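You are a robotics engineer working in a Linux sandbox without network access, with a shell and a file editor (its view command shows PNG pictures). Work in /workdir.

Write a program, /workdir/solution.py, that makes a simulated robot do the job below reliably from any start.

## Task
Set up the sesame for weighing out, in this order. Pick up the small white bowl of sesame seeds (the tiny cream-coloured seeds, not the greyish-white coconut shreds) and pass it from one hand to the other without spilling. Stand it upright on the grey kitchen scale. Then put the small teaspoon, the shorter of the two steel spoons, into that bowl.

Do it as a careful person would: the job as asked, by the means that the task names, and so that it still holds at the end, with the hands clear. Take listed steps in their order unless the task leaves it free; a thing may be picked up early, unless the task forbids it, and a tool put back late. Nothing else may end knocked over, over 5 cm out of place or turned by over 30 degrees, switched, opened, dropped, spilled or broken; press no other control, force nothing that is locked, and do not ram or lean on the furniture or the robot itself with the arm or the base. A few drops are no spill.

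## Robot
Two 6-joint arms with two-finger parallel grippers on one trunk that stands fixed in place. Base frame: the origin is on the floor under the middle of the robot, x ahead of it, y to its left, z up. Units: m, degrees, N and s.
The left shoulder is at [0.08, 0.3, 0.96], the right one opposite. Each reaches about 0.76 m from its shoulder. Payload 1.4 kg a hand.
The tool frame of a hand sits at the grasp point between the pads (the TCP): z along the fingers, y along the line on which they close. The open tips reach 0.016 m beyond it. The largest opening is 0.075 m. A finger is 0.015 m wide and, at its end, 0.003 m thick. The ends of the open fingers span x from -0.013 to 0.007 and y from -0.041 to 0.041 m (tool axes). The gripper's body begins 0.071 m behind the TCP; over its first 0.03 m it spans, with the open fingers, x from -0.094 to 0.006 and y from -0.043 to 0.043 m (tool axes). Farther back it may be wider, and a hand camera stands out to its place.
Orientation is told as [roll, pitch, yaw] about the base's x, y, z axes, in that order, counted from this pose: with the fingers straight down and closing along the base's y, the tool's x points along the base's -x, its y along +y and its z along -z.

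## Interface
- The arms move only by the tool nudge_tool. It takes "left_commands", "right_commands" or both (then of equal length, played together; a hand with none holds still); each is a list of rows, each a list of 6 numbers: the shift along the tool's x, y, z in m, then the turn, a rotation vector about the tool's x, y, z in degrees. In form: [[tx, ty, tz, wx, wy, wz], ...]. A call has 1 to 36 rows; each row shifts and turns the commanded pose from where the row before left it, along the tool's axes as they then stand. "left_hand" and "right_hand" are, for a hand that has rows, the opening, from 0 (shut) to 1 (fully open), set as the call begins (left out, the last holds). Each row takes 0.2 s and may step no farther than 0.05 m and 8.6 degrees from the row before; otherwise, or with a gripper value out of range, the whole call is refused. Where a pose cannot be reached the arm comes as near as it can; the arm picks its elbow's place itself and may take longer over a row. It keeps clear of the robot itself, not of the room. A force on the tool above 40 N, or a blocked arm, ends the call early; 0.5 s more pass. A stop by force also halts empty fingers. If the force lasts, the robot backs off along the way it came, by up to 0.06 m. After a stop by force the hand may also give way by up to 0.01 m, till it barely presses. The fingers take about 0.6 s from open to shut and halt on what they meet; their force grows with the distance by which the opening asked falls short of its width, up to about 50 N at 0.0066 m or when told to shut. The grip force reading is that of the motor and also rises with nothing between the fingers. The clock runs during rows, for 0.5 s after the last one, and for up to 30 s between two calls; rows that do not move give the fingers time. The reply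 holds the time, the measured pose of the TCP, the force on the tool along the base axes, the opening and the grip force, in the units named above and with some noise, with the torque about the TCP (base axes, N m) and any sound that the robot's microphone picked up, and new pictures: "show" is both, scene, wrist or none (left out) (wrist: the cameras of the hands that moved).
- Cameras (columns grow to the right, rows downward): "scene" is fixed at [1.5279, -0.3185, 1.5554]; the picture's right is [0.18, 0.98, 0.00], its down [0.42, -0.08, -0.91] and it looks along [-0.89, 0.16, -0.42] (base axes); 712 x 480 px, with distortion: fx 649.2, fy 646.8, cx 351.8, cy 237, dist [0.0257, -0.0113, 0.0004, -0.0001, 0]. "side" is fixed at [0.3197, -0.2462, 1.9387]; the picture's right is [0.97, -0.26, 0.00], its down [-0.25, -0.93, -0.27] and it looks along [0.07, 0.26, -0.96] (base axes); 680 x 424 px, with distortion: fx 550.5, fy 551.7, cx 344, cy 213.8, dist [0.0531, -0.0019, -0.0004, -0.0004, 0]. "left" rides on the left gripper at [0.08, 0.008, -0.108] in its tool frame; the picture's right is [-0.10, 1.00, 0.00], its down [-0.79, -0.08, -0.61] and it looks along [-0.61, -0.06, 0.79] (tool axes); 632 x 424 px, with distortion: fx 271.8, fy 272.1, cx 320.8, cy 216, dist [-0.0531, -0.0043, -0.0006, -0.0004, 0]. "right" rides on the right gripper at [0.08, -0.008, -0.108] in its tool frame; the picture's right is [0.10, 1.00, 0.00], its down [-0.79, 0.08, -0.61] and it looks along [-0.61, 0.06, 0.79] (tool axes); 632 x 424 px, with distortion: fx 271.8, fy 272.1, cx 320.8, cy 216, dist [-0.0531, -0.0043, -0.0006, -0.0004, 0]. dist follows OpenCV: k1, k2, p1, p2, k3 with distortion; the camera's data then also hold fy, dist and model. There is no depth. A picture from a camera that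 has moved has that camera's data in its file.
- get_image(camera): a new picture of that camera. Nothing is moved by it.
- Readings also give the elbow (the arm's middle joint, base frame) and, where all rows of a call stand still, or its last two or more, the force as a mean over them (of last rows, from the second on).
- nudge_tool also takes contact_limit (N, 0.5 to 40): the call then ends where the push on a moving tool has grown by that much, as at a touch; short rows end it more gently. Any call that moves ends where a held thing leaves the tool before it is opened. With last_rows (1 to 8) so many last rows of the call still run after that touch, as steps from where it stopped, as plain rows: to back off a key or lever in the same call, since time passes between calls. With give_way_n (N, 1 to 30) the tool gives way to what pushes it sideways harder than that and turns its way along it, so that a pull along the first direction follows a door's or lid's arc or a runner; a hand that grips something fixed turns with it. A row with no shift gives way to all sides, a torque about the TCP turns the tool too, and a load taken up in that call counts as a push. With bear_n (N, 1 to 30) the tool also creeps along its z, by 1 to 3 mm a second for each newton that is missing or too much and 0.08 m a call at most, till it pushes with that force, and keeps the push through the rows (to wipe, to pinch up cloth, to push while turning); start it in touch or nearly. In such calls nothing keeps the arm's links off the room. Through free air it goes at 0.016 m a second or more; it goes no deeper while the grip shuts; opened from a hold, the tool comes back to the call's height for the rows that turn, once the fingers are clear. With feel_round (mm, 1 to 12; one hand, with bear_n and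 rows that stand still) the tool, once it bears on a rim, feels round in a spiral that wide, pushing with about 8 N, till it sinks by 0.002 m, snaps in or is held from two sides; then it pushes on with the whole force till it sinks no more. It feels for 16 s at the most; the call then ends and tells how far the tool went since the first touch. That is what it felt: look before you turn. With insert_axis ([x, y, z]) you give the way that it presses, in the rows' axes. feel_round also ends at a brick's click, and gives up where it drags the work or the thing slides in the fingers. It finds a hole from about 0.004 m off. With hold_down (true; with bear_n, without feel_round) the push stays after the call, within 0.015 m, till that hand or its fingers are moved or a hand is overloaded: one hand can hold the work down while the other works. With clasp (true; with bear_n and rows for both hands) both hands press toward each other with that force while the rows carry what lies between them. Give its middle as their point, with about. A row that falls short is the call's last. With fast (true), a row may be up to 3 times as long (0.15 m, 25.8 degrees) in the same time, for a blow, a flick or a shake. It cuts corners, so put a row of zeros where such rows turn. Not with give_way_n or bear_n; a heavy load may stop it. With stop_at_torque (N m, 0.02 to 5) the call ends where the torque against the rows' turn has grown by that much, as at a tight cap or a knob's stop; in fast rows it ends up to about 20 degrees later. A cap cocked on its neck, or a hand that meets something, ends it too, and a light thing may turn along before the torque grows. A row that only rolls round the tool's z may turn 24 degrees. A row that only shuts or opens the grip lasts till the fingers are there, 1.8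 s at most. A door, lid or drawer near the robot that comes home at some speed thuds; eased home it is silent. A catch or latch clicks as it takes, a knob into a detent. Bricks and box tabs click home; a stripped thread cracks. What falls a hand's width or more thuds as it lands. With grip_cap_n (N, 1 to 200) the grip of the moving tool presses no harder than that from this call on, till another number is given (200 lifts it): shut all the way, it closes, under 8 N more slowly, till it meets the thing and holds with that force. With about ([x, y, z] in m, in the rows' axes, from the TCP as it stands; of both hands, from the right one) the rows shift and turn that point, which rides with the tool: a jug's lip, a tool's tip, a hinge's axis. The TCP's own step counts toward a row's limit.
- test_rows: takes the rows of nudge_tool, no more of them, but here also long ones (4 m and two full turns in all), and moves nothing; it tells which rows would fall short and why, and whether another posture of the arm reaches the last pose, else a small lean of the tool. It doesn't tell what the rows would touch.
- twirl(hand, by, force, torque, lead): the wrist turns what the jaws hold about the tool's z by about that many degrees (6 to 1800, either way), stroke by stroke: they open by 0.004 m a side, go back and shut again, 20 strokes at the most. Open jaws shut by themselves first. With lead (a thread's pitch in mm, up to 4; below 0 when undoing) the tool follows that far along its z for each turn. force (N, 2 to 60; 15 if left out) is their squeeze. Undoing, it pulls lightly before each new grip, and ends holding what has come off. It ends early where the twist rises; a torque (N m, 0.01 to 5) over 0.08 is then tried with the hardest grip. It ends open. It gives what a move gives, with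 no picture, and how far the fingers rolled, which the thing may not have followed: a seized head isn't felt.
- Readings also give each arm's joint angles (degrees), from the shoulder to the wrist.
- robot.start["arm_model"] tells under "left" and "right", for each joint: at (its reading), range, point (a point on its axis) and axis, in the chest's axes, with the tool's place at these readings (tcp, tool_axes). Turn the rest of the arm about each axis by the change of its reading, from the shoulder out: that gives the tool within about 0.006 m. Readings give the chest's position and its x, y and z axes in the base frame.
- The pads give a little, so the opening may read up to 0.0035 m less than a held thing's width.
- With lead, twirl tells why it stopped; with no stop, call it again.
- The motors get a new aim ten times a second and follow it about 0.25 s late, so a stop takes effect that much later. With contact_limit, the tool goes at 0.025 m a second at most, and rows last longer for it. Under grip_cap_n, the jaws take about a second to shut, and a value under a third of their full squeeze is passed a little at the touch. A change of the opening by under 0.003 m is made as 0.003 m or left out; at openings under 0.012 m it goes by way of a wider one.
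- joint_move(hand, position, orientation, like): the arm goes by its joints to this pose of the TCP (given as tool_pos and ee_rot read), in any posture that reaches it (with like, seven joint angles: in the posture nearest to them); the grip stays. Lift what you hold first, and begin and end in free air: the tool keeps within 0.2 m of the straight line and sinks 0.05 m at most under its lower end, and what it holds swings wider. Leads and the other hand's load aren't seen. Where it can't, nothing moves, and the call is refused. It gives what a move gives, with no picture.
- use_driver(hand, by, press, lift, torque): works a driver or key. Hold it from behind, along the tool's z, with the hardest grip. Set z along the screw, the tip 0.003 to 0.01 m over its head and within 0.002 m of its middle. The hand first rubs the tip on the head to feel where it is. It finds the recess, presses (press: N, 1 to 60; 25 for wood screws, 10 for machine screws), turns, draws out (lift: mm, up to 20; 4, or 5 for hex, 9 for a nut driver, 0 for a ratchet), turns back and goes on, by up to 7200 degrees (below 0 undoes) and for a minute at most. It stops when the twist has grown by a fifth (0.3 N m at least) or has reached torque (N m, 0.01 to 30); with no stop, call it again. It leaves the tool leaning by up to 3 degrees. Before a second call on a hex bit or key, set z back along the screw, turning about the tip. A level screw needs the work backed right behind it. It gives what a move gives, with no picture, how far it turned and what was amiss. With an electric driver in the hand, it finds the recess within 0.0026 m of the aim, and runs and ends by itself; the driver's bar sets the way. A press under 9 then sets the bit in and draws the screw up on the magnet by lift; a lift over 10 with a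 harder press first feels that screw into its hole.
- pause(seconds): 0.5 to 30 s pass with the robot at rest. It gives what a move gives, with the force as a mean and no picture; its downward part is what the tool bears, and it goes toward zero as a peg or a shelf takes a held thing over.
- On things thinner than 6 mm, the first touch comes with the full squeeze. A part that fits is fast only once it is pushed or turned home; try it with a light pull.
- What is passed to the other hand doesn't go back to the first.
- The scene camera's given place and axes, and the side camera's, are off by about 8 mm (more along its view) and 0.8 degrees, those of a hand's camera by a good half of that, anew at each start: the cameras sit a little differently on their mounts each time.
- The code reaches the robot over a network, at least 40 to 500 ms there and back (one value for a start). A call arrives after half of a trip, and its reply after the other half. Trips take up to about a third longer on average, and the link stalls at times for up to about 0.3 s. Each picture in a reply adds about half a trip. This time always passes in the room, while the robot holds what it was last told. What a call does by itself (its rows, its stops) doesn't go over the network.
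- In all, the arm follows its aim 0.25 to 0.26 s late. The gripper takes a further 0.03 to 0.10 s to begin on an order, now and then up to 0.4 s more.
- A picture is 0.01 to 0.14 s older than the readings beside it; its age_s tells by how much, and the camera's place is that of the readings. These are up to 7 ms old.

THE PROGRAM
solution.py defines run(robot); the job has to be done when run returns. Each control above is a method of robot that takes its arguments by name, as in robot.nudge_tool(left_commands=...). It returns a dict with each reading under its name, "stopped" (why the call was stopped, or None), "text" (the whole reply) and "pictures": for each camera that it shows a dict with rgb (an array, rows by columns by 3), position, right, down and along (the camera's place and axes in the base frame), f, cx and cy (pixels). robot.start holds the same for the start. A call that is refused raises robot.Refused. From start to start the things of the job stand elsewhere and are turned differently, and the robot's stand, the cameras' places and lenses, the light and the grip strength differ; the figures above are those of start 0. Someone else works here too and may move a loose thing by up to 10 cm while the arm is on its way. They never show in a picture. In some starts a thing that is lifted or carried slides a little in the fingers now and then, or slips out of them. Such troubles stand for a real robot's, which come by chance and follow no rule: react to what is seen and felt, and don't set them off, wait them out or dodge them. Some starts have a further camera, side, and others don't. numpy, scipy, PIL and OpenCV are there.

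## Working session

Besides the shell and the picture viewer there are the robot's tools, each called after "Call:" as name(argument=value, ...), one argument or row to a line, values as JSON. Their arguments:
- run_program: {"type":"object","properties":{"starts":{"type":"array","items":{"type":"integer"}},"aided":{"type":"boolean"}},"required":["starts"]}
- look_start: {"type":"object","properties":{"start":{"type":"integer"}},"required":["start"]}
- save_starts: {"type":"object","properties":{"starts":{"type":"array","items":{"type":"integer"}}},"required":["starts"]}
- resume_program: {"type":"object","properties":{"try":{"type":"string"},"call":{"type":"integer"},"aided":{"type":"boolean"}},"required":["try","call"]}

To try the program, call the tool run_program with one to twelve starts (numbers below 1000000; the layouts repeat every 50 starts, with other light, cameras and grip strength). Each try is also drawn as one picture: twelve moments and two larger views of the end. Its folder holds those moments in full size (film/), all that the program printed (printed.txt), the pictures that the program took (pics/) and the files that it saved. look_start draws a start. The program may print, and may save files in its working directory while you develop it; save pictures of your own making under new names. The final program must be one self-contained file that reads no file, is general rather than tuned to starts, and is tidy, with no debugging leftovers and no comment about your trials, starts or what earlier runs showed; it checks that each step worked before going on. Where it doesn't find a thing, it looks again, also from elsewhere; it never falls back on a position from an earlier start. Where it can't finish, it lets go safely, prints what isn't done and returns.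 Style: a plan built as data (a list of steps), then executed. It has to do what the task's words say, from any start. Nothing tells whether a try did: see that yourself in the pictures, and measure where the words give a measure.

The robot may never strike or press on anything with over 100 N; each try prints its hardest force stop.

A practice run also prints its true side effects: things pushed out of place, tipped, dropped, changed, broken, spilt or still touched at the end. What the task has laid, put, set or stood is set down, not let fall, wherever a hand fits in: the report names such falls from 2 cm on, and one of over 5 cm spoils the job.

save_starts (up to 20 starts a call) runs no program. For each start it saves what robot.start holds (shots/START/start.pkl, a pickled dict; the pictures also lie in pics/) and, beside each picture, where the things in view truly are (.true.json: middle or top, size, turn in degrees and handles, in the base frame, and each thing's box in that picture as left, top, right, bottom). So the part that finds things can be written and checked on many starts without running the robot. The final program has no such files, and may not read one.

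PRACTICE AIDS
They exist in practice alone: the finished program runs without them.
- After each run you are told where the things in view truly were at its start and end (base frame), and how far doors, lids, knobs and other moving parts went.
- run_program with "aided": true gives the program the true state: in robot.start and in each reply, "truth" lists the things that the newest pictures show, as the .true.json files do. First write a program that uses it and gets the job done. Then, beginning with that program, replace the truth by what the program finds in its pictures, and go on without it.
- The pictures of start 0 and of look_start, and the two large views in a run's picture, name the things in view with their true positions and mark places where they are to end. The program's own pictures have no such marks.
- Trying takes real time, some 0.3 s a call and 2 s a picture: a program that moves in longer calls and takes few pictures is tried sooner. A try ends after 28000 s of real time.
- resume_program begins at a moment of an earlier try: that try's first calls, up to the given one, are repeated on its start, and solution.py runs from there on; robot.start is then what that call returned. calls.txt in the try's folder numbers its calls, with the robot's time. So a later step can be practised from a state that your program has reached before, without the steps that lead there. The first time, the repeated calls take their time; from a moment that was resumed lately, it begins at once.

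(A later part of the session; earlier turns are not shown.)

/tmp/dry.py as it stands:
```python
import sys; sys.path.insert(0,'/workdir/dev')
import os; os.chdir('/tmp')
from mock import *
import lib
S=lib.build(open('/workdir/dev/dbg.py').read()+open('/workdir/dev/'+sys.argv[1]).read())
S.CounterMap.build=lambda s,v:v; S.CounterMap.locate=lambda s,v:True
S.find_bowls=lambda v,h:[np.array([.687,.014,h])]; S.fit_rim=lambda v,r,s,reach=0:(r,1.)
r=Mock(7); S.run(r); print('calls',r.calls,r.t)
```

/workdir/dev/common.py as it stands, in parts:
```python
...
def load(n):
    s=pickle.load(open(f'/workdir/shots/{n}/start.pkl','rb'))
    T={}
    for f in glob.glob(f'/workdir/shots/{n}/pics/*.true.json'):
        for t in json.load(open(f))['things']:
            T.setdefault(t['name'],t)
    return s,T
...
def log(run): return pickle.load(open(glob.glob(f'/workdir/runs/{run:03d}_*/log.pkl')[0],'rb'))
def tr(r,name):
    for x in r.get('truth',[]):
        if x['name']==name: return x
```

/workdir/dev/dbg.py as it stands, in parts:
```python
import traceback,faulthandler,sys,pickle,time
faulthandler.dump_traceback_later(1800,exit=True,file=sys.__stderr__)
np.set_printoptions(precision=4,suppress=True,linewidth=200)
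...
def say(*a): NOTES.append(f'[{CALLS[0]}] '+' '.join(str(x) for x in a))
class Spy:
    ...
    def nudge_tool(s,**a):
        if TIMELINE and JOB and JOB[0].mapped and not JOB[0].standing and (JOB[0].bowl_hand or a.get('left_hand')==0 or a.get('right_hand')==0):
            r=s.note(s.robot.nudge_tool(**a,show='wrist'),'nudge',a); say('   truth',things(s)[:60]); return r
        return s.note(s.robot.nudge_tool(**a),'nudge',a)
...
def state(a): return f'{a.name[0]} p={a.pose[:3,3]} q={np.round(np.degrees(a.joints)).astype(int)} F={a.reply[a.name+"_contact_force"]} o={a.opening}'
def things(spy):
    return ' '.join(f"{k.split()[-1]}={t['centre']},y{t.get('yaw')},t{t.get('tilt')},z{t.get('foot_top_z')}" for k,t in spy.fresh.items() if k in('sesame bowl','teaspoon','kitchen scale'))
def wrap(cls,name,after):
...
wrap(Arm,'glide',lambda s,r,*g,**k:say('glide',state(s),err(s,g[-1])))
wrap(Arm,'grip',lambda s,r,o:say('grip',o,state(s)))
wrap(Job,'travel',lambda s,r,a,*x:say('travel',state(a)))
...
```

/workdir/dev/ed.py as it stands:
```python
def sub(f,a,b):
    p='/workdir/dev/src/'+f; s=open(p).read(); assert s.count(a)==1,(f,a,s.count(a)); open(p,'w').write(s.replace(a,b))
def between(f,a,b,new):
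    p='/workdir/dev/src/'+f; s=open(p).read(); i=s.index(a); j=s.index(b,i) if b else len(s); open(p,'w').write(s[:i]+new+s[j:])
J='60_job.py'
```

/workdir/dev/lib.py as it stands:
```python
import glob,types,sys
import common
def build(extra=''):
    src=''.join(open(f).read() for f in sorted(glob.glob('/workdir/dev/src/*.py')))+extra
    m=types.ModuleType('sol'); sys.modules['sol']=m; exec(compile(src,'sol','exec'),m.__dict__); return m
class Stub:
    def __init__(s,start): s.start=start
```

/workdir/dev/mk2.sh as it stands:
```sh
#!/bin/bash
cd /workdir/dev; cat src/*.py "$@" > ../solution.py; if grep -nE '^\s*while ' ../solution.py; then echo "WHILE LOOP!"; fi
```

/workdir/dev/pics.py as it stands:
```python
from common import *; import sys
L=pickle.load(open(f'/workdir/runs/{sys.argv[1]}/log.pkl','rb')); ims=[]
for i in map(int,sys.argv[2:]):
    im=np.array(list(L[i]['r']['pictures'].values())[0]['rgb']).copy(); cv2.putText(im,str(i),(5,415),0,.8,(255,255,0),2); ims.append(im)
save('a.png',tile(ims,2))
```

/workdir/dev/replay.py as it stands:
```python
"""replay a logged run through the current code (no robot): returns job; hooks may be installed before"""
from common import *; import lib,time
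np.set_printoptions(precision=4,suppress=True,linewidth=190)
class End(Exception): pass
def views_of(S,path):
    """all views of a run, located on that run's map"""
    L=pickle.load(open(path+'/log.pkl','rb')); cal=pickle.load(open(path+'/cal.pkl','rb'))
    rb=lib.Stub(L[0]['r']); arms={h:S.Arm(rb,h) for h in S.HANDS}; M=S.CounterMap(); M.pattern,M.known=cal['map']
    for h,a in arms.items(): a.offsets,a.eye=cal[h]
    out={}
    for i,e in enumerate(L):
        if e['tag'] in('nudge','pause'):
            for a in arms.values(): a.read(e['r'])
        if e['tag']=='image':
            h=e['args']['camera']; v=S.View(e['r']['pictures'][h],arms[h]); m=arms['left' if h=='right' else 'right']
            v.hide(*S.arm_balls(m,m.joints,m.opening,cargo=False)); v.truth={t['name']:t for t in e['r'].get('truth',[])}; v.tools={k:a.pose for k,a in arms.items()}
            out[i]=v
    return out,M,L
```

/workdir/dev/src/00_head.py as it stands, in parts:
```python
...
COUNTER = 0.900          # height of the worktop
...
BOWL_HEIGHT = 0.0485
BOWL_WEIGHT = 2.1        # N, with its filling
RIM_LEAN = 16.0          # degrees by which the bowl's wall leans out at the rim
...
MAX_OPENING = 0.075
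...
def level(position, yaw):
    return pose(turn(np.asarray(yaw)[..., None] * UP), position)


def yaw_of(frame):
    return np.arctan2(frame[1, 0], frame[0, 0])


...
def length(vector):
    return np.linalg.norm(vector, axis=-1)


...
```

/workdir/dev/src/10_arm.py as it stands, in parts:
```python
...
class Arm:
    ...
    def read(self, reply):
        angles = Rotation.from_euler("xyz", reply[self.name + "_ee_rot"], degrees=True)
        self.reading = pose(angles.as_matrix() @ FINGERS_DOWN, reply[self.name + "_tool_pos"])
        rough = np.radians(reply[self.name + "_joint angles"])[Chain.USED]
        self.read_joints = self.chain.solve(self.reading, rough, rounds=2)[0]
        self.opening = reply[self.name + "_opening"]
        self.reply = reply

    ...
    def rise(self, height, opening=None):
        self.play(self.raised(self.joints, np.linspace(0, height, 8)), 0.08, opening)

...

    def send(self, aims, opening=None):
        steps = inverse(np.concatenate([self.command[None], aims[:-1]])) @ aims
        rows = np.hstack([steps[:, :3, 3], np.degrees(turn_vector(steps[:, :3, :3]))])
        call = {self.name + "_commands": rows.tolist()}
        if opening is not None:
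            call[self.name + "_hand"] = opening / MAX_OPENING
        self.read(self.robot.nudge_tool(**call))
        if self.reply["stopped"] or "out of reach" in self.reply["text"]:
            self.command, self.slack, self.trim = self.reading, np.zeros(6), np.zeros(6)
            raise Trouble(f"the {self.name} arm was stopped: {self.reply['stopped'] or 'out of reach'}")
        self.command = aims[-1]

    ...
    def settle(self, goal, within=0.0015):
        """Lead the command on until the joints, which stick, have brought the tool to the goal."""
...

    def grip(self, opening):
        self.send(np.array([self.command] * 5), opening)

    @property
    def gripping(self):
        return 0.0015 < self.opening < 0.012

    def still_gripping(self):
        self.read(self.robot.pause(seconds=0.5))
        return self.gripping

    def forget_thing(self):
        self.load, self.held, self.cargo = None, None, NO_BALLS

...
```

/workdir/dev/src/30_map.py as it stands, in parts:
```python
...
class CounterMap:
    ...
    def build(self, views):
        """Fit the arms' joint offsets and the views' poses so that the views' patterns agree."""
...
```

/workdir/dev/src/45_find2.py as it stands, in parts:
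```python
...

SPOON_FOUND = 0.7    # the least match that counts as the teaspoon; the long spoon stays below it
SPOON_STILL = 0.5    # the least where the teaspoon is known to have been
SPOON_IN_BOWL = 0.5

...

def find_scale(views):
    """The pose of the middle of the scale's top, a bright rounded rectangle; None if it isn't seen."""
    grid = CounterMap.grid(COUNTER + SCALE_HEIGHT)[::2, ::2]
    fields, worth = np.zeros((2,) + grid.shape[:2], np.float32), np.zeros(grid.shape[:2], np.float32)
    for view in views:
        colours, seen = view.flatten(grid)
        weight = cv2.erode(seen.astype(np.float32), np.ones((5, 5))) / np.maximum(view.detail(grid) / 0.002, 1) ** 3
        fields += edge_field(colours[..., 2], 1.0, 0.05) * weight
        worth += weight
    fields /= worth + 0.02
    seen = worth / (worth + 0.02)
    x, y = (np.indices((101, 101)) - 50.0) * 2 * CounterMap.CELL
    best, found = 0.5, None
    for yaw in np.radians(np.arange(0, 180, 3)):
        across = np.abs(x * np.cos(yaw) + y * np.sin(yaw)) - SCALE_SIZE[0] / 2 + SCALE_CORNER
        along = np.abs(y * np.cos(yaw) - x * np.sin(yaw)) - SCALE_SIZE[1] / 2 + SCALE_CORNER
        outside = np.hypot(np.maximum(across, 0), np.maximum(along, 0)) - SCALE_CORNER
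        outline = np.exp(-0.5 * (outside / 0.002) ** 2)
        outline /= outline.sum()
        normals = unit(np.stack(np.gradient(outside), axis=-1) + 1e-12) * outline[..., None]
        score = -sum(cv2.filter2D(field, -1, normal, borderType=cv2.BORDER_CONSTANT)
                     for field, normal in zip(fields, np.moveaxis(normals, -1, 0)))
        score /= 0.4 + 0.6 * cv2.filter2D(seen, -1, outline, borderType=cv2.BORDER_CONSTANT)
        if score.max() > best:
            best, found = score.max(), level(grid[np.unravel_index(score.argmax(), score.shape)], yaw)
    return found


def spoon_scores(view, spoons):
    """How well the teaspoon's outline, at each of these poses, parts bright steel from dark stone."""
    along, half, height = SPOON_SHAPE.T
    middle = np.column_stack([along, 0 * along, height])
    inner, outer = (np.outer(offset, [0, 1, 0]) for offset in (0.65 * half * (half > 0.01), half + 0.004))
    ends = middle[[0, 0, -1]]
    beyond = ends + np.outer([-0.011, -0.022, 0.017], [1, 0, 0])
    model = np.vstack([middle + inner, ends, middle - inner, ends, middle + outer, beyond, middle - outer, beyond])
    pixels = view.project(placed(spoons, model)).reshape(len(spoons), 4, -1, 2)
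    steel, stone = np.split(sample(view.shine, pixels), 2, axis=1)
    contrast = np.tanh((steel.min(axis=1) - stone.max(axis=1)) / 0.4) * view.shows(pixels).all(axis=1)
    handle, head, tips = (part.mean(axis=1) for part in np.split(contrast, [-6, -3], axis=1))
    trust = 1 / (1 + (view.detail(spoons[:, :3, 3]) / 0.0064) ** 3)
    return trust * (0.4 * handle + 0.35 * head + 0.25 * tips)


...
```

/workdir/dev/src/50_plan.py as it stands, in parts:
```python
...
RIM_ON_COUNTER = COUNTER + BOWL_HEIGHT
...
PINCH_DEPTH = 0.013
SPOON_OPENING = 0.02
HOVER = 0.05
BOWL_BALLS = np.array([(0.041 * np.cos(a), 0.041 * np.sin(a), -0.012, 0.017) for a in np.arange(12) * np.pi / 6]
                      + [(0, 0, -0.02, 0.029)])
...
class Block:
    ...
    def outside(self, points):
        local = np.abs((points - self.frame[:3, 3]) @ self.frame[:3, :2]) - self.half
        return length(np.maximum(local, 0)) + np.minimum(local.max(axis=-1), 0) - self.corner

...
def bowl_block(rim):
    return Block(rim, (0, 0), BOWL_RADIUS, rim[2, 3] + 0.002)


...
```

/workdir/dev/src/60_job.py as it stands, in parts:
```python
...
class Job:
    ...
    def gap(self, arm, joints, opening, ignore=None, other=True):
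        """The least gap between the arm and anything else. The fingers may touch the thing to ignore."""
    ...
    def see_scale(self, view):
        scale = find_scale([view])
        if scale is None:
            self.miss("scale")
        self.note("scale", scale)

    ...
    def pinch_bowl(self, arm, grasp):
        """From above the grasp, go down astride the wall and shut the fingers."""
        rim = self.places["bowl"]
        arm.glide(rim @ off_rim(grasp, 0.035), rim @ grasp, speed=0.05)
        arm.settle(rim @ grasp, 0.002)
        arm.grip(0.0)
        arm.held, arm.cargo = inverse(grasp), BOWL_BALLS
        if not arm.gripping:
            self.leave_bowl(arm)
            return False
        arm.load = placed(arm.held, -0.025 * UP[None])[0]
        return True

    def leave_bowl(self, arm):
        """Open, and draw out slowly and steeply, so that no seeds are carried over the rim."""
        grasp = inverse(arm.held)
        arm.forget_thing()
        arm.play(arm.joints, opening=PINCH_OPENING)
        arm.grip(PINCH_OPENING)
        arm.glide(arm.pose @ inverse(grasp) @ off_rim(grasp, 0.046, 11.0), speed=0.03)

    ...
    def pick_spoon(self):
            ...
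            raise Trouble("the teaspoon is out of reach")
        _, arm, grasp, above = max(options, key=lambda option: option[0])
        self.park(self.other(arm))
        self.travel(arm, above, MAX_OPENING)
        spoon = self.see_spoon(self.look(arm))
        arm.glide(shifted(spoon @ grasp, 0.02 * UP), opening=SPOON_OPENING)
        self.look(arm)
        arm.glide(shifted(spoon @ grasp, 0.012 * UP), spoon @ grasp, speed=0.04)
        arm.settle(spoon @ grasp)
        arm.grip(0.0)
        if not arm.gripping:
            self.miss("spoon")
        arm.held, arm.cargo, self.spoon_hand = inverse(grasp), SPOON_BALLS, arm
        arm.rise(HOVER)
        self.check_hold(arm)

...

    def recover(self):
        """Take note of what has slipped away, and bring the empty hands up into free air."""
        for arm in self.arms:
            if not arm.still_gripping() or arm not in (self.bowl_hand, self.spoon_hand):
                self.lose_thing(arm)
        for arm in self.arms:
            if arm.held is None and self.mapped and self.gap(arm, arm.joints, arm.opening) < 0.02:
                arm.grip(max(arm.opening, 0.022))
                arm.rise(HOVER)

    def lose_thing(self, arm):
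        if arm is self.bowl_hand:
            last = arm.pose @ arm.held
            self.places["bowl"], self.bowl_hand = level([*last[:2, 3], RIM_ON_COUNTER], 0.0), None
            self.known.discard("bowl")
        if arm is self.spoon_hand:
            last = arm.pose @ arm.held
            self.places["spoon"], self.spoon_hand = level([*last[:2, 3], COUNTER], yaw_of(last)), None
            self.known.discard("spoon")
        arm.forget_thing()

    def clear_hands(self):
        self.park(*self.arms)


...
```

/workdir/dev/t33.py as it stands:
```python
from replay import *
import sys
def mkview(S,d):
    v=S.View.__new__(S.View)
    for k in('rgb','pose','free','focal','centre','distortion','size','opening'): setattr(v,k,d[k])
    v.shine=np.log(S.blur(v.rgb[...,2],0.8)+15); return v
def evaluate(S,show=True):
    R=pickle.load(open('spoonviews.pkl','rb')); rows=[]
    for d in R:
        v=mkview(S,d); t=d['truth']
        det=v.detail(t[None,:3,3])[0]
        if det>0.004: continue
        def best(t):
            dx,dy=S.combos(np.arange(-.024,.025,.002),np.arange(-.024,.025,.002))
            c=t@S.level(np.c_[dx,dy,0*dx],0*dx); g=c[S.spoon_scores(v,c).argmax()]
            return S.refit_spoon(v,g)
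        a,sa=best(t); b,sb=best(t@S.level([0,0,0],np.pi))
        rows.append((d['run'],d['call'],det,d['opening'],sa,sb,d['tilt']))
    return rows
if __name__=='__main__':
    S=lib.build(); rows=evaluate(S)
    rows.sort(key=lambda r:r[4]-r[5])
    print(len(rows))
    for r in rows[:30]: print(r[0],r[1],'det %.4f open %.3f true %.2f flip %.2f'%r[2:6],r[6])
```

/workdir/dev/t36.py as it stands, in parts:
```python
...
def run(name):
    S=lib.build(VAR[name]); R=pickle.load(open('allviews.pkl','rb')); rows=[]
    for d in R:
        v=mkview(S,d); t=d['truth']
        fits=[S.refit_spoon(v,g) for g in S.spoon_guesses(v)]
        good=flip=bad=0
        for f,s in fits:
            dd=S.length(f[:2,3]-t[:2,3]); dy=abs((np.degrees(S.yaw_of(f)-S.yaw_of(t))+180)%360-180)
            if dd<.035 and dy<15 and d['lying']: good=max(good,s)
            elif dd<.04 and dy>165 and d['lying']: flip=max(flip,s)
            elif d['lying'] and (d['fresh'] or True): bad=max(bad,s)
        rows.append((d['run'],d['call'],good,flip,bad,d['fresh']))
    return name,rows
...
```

```bash
cd /workdir/dev; python pics.py 016_start14 65 72 77 98; cat > t38.py <<'EOF'
from t33 import *
S=lib.build(open('/workdir/dev/src/45_find2.py').read().split('def find_scale')[1].split('def spoon_scores')[0].join(['def find_scale','']).replace('best, found = 0.5, None','best, found = 0.0, None').replace('return found','return found,best'))
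R=pickle.load(open('allviews.pkl','rb')); rows=[]; Ls={}
for d in R:
    if d['call']<42 or d['run'][:3] not in('015','016'): continue
    if d['run'] not in Ls: Ls={d['run']:pickle.load(open(f"/workdir/runs/{d['run']}/log.pkl",'rb'))}
    t=tr(Ls[d['run']][d['call']]['r'],'kitchen scale')
    v=mkview(S,d); f,s=S.find_scale([v])
    e=None if t is None else S.length(f[:2,3]-t['centre'][:2])
    rows.append((d['run'],d['call'],round(float(s),2),e and round(e,3),round(d['pose'][2,3],2)))
print('right',sorted([r for r in rows if r[3] is not None and r[3]<.03],key=lambda r:r[2])[:24])
print('wrong',sorted([r for r in rows if r[3] is None or r[3]>=.03],key=lambda r:-r[2])[:10])
EOF
export OMP_NUM_THREADS=1; time python t38.py
```

```text
right [('016_start15', 132, 0.3, np.float64(0.005), np.float64(1.02)), ('016_start15', 120, 0.31, np.float64(0.005), np.float64(1.02)), ('016_start17', 86, 0.31, np.float64(0.021), np.float64(1.01)), ('016_start15', 89, 0.32, np.float64(0.004), np.float64(1.02)), ('016_start15', 144, 0.32, np.float64(0.005), np.float64(1.02)), ('016_start15', 156, 0.32, np.float64(0.005), np.float64(1.02)), ('015_start9', 89, 0.37, np.float64(0.016), np.float64(1.02)), ('016_start14', 102, 0.39, np.float64(0.015), np.float64(1.02)), ('015_start9', 112, 0.4, np.float64(0.014), np.float64(1.02)), ('016_start15', 114, 0.4, np.float64(0.005), np.float64(0.99)), ('016_start15', 138, 0.4, np.float64(0.005), np.float64(1.0)), ('016_start15', 150, 0.4, np.float64(0.005), np.float64(1.0)), ('016_start15', 126, 0.41, np.float64(0.005), np.float64(1.0)), ('015_start5', 47, 0.42, np.float64(0.003), np.float64(1.26)), ('015_start5', 56, 0.43, np.float64(0.003), np.float64(1.26)), ('016_start7', 99, 0.45, np.float64(0.012), np.float64(1.12)), ('015_start6', 94, 0.46, np.float64(0.016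), np.float64(1.03)), ('016_start12', 101, 0.46, np.float64(0.006), np.float64(1.31)), ('016_start11', 110, 0.47, np.float64(0.011), np.float64(1.22)), ('016_start14', 65, 0.47, np.float64(0.007), np.float64(1.23)), ('016_start14', 77, 0.48, np.float64(0.007), np.float64(1.23)), ('016_start14', 89, 0.5, np.float64(0.007), np.float64(1.22)), ('015_start6', 91, 0.51, np.float64(0.012), np.float64(1.25)), ('016_start14', 119, 0.52, np.float64(0.009), np.float64(1.18))]
wrong [('015_start6', 85, 0.4, np.float64(0.421), np.float64(1.05)), ('016_start13', 85, 0.38, np.float64(0.403), np.float64(1.02)), ('015_start5', 109, 0.37, np.float64(0.292), np.float64(1.09)), ('016_start13', 100, 0.37, np.float64(0.402), np.float64(1.03)), ('015_start4', 85, 0.36, np.float64(0.372), np.float64(1.05)), ('016_start13', 113, 0.36, np.float64(0.041), np.float64(1.26)), ('016_start15', 94, 0.36, np.float64(0.292), np.float64(1.02)), ('015_start9', 127, 0.35, np.float64(0.349), np.float64(1.16)), ('016_start7', 85, 0.35, np.float64(0.035), np.float64(1.0)), ('016_start11', 93, 0.32, np.float64(0.465), np.float64(1.0))]
real	1m3.657s
user	1m2.759s
sys	0m0.723s
```

View /workdir/view/a.png

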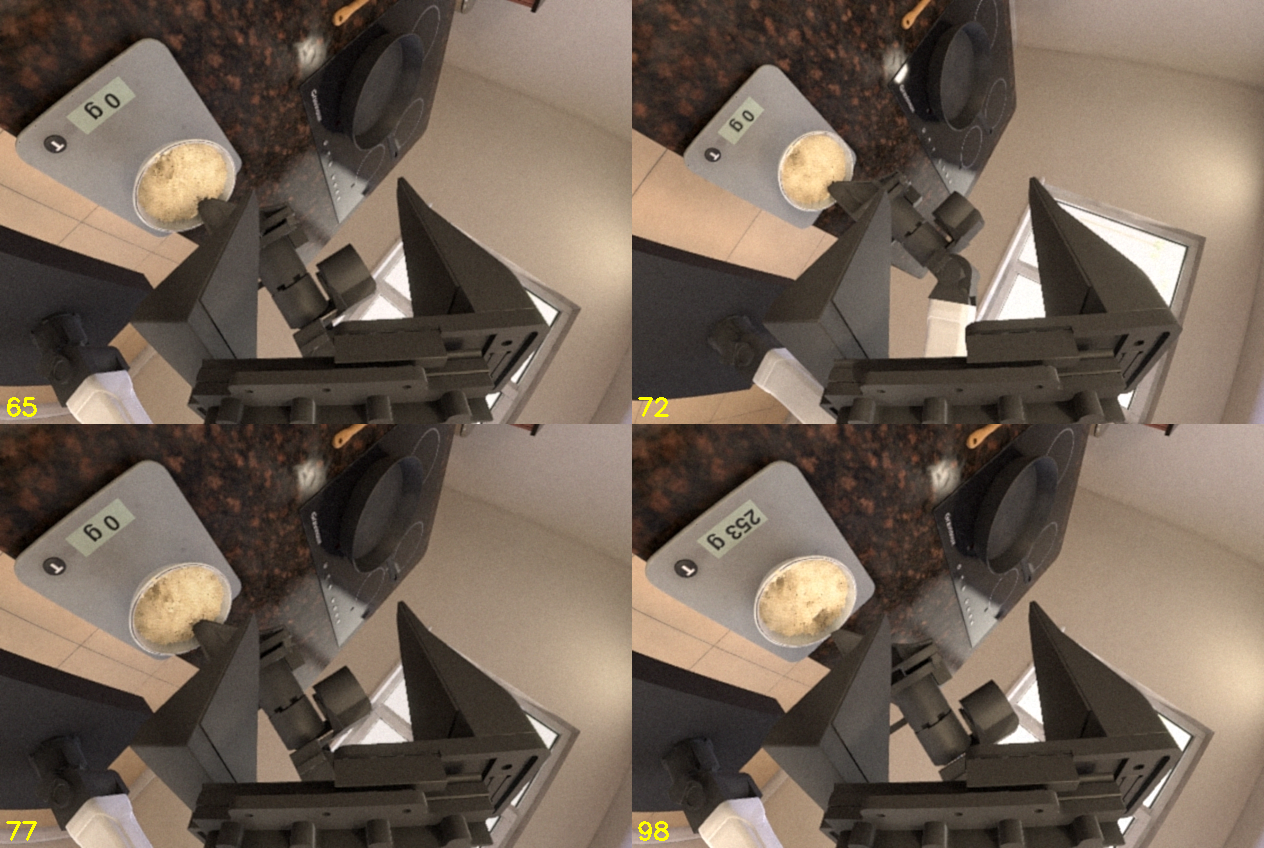

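```bash
cd /workdir/dev; python - <<'EOF'
from ed import *
sub('45_find2.py','SPOON_FOUND = 0.7    # the least match that counts as the teaspoon; the long spoon stays below it\nSPOON_STILL = 0.5    # the least where the teaspoon is known to have been\n',
'''# The least match that counts as a thing: anywhere, and where it is known to have been.
SCALE_FOUND, SCALE_STILL = 0.5, 0.3
SPOON_FOUND, SPOON_STILL = 0.7, 0.5
''')
sub('45_find2.py','def find_scale(views):','def find_scale(views, least=SCALE_FOUND):')
sub('45_find2.py','best, found = 0.5, None','best, found = least, None')
sub(J,'''        scale = find_scale([view])
        if scale is None:
''','''        """Refine the scale's pose from a view, or find where in it the scale has gone."""
        scale = find_scale([view], SCALE_STILL)
        if scale is not None and length(scale[:3, 3] - self.places["scale"][:3, 3]) > 0.01:
            scale = find_scale([view])
        if scale is None:
''')
sub('10_arm.py','''    def send(self, aims, opening=None):''','''    def send(self, aims, opening=None, **options):''')
sub('10_arm.py','''        call = {self.name + "_commands": rows.tolist()}
        if opening is not None:
            call[self.name + "_hand"] = opening / MAX_OPENING
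        self.read(self.robot.nudge_tool(**call))''','''        options[self.name + "_commands"] = rows.tolist()
        if opening is not None:
            options[self.name + "_hand"] = opening / MAX_OPENING
        self.read(self.robot.nudge_tool(**options))''')
sub('10_arm.py','''    def grip(self, opening):
        self.send(np.array([self.command] * 5), opening)
''','''    def grip(self, opening, force=200):
        self.send(np.array([self.command] * 7), opening, grip_cap_n=force)
''')
sub('10_arm.py','return 0.0015 < self.opening < 0.012','return 0.0005 < self.opening < 0.012')
sub('50_plan.py','SPOON_OPENING = 0.02\n','SPOON_OPENING = 0.02\nSPOON_SQUEEZE = 10       # N; a hard squeeze on its edges would roll the flat handle over\n')
sub(J,'''        arm.settle(spoon @ grasp)
        arm.grip(0.0)''','''        arm.settle(spoon @ grasp)
        arm.grip(0.0, SPOON_SQUEEZE)''')
between(J,'    def recover(self):','    def clear_hands(','''    def recover(self):
        """Take note of what has slipped away, and bring the empty hands, open, up into free air."""
        empty = [arm for arm in self.arms if not arm.still_gripping() or arm not in (self.bowl_hand, self.spoon_hand)]
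        for arm in empty:
            self.lose_thing(arm)
        for arm in empty:
            with suppress(Trouble):
                arm.grip(max(arm.opening, SPOON_OPENING))
            if self.mapped and self.gap(arm, arm.joints, arm.opening) < 0.02:
                arm.rise(HOVER)

    def lose_thing(self, arm):
        last = None if arm.held is None else arm.pose @ arm.held
        if arm is self.bowl_hand:
            self.places["bowl"], self.bowl_hand = level([*last[:2, 3], RIM_ON_COUNTER], 0.0), None
            self.known.discard("bowl")
        if arm is self.spoon_hand:
            self.places["spoon"], self.spoon_hand = level([*last[:2, 3], COUNTER], yaw_of(last)), None
            self.spoon_in = bowl_block(self.places["bowl"]).outside(last[:3, 3]) < 0  # the last step checks this
            if not self.spoon_in:
                self.known.discard("spoon")
        arm.forget_thing()

''')
s=open('dbg.py').read().replace("lambda s,r,o:say('grip',o,state(s))","lambda s,r,o,*a:say('grip',o,state(s))"); open('dbg.py','w').write(s)
EOF
grep -n "opening" src/10_arm.py | head -20; cat dry.py | head -70
```

```text
86:        self.opening = reply[self.name + "_opening"]
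117:    def rise(self, height, opening=None):
118:        self.play(self.raised(self.joints, np.linspace(0, height, 8)), 0.08, opening)
143:    def play(self, path, speed=0.2, opening=None):
158:            self.send(aims[row:row + self.MAX_ROWS], opening)
160:    def send(self, aims, opening=None, **options):
164:        if opening is not None:
165:            options[self.name + "_hand"] = opening / MAX_OPENING
188:    def glide(self, *goals, speed=0.1, opening=None):
192:        self.play(path, speed, opening)
205:    def grip(self, opening, force=200):
206:        self.send(np.array([self.command] * 7), opening, grip_cap_n=force)
210:        return 0.0005 < self.opening < 0.012
import sys; sys.path.insert(0,'/workdir/dev')
import os; os.chdir('/tmp')
from mock import *
import lib,io,contextlib
def dry(n,verbose=False):
    S=lib.build(open('/workdir/dev/dbg.py').read()); T=load(n)[1]
    def lv(t,z): return S.level([*t['centre'][:2],z],np.radians(t['yaw']))
    b=np.array(T['sesame bowl']['centre']); w=T.get('walnut bowl',{'centre':np.array(T['walnut piece']['centre'])*0+b+[.007,.115,0]})['centre']
    if abs(T['sesame bowl']['yaw']+90)>2: w=[.694,.129,0]
    S.CounterMap.build=lambda s,v:v; S.CounterMap.locate=lambda s,v:False; S.find_fingers=lambda a,v:None
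    B=[np.array([*x[:2],.9485]) for x in(b,w,np.array(w)+[.05,-.216,0])]
    S.find_bowls=lambda v,h:list(B) if h<.95 else []; S.creaminess=lambda v,m:1.*(m is B[0]); S.fit_rim=lambda v,r,s:(r.copy(),1.)
    S.find_scale=lambda v,*a:lv(T['kitchen scale'],.918); S.find_spoon=lambda v,*a:lv(T['teaspoon'],.9); S.refit_spoon=lambda v,s:(s,1.)
    S.TIMELINE=False; S.BOWL_WEIGHT=0.; S.Arm.STICKING=S.Arm.STICKING*.1; S.spoon_in_bowl=lambda *a:1.
    r=Mock(n); t=time.time(); o=io.StringIO()
    with contextlib.redirect_stdout(o): S.run(r)
    g=[l.split('grip 0.0 ')[1].split(' F=')[0] for l in S.NOTES if 'grip 0.0 ' in l]
    print(n,r.calls,round(r.t),round(time.time()-t),o.getvalue()[:300].replace('\n',' | ').replace(': the sesame bowl stands on the scale with the teaspoon in it.',''),[x[0]+x.split('q=')[1] for x in g],flush=True)
    if verbose: print('\n'.join(S.NOTES))
if __name__=='__main__':
    for n in sys.argv[1:]:
        if n!='-v': dry(int(n),'-v' in sys.argv)
```

```bash
cd /workdir/dev; python - <<'EOF'
from ed import *
sub(J,'''        if not arm.gripping:
            self.leave_bowl(arm)''','''        if not arm.gripping or arm.opening < BOWL_WALL:
            self.leave_bowl(arm)''')
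sub('00_head.py','BOWL_WEIGHT = 2.1 ','BOWL_WALL = 0.002        # the least that the fingers read with the wall between them\nBOWL_WEIGHT = 2.1 ')
EOF
sed -i 's/dump_traceback_later(1800/dump_traceback_later(2400/' dbg.py; grep -n "def nudge_tool" -A12 mock.py | head -30; export OMP_NUM_THREADS=1; (timeout 280 python dry.py 18 19 20 & timeout 280 python dry.py 21 22 23; wait); ./mk2.sh dbg.py
```

```text
15:    def nudge_tool(s,**a):
16-        for h in s.K:
17-            rows=a.get(h+'_commands')
18-            if rows is None: continue
19-            assert 1<=len(rows)<=36
20-            if h+'_hand' in a: s.o[h]=max(.003,a[h+'_hand']*.075)
21-            for x in rows:
22-                assert np.linalg.norm(x[:3])<=.05 and np.linalg.norm(x[3:])<=8.6,x
23-                s.T[h]=s.T[h]@pose(rotv(np.radians(x[3:])),x[:3]); s.q[h],e=s.K[h].ik(s.T[h],s.q[h])
24-                if e>2e-3: print('MOCK: short',h,round(e,4),np.round(np.degrees(s.q[h])))
25-            n=len(rows)
26-        s.t+=.2*n+.5
27-        return s.reply()
21 150 188 15 Could not pick up the teaspoon: the teaspoon has moved. | Could not pick up the teaspoon: the teaspoon has moved. | Could not pick up the teaspoon: the teaspoon has moved. | Could not pick up the teaspoon: the teaspoon has moved. | Could not pick up the teaspoon: the teaspoon has moved. | Could not pick up th ['r[ 22  58  39  40 108  54]', 'l[10 18 88 49 75 31]']
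18 150 191 18 Could not pick up the teaspoon: the teaspoon has moved. | Could not pick up the teaspoon: the teaspoon has moved. | Could not pick up the teaspoon: the teaspoon has moved. | Could not pick up the teaspoon: the teaspoon has moved. | Could not pick up the teaspoon: the teaspoon has moved. | Could not pick up th ['l[ 25  58  41  34  70 -51]', 'r[22 38 60 52 64  5]']
22 150 191 12 Could not pick up the teaspoon: the teaspoon has moved. | Could not pick up the teaspoon: the teaspoon has moved. | Could not pick up the teaspoon: the teaspoon has moved. | Could not pick up the teaspoon: the teaspoon has moved. | Could not pick up the teaspoon: the teaspoon has moved. | Could not pick up th ['l[ 25  58  41  34  70 -51]', 'r[14 34 66 54 61 -2]']
19 150 189 17 Could not pick up the teaspoon: the teaspoon has moved. | Could not pick up the teaspoon: the teaspoon has moved. | Could not pick up the teaspoon: the teaspoon has moved. | Could not pick up the teaspoon: the teaspoon has moved. | Could not pick up the teaspoon: the teaspoon has moved. | Could not pick up th ['l[ 25  58  41  34  70 -51]', 'r[14 34 66 54 61 -2]']
20 150 184 19 Could not pick up the teaspoon: the teaspoon has moved. | Could not pick up the teaspoon: the teaspoon has moved. | Could not pick up the teaspoon: the teaspoon has moved. | Could not pick up the teaspoon: the teaspoon has moved. | Could not pick up the teaspoon: the teaspoon has moved. | Could not pick up th ['l[ 25  49  49  56  84 -81]', 'r[23 33 66 56 74 30]']
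23 150 182 28 Could not pick up the teaspoon: the teaspoon has moved. | Could not pick up the teaspoon: the teaspoon has moved. | Could not pick up the teaspoon: the teaspoon has moved. | Could not pick up the teaspoon: the teaspoon has moved. | Could not pick up the teaspoon: the teaspoon has moved. | Could not pick up th ['l[10 40 65 49 93 76]', 'r[39 44 49 58 88 58]']
```

```bash
cd /workdir/dev; sed -i "s/S.find_spoon=lambda v,\*a:lv(T\['teaspoon'\],.9)/S.find_spoon=lambda v,least=.7:lv(T['teaspoon'],.9) if least<1 else None/" dry.py; export OMP_NUM_THREADS=1; (timeout 280 python dry.py 18 19 20 9 24 25 & timeout 280 python dry.py 21 22 23 26 27 28 29; wait); ./mk2.sh dbg.py
```

```text
21 101 186 9 Done |  ['r[ 22  58  39  40 108  54]', 'l[10 18 88 49 75 31]', 'l[ 17  34  75  54  81 -27]']
18 99 181 9 Done |  ['l[ 25  58  41  34  70 -51]', 'r[22 38 60 52 64  5]', 'r[ 52  50  52  45 114  33]']
22 101 181 9 Done |  ['l[ 25  58  41  34  70 -51]', 'r[14 34 66 54 61 -2]', 'l[ 21  42  62  55  79 -59]']
19 99 176 9 Done |  ['l[ 25  58  41  34  70 -51]', 'r[14 34 66 54 61 -2]', 'r[ 52  51  51  43 112  28]']
20 100 176 10 Done |  ['l[ 25  49  49  56  84 -81]', 'r[23 33 66 56 74 30]', 'r[ 41  49  58  33  83 -26]']
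23 99 176 10 Done |  ['l[10 40 65 49 93 76]', 'r[39 44 49 58 88 58]', 'r[59 52 45 52 90  0]']
26 99 179 10 Done |  ['l[ 24  54  46  35  80 -46]', 'r[22 38 60 52 64  5]', 'l[ 18  36  72  55  74 -75]']
9 127 226 11 Could not put the teaspoon into the bowl: the bowl is out of this hand's reach. | Done |  ['l[ 36  53  41  57  82 -76]', 'r[23 34 66 56 74 30]', 'l[ 19  39  68  45  78 -21]', 'r[ 40  39  67  50 109  36]']
27 100 176 10 Done |  ['l[ 25  58  41  34  70 -51]', 'r[22 38 60 53 64  5]', 'l[ 24  30  83  49 117  77]']
24 100 175 10 Done |  ['l[ 25  58  41  34  70 -51]', 'r[27 40 62 35 60  4]', 'l[ 25  36  71  56 101  33]']
28 100 174 10 Done |  ['l[ 25  58  41  34  70 -51]', 'r[21 41 56 49 72 18]', 'l[ 32  30  82  42  74 -30]']
25 100 172 10 Done |  ['l[ 23  54  47  35  75 -51]', 'r[30 35 67 42 77 26]', 'l[36 36 73 41 96 10]']
29 101 182 9 Done |  ['l[ 23  53  47  35  75 -51]', 'r[30 35 67 42 77 26]', 'l[  7  30  80  58  74 -51]']
```

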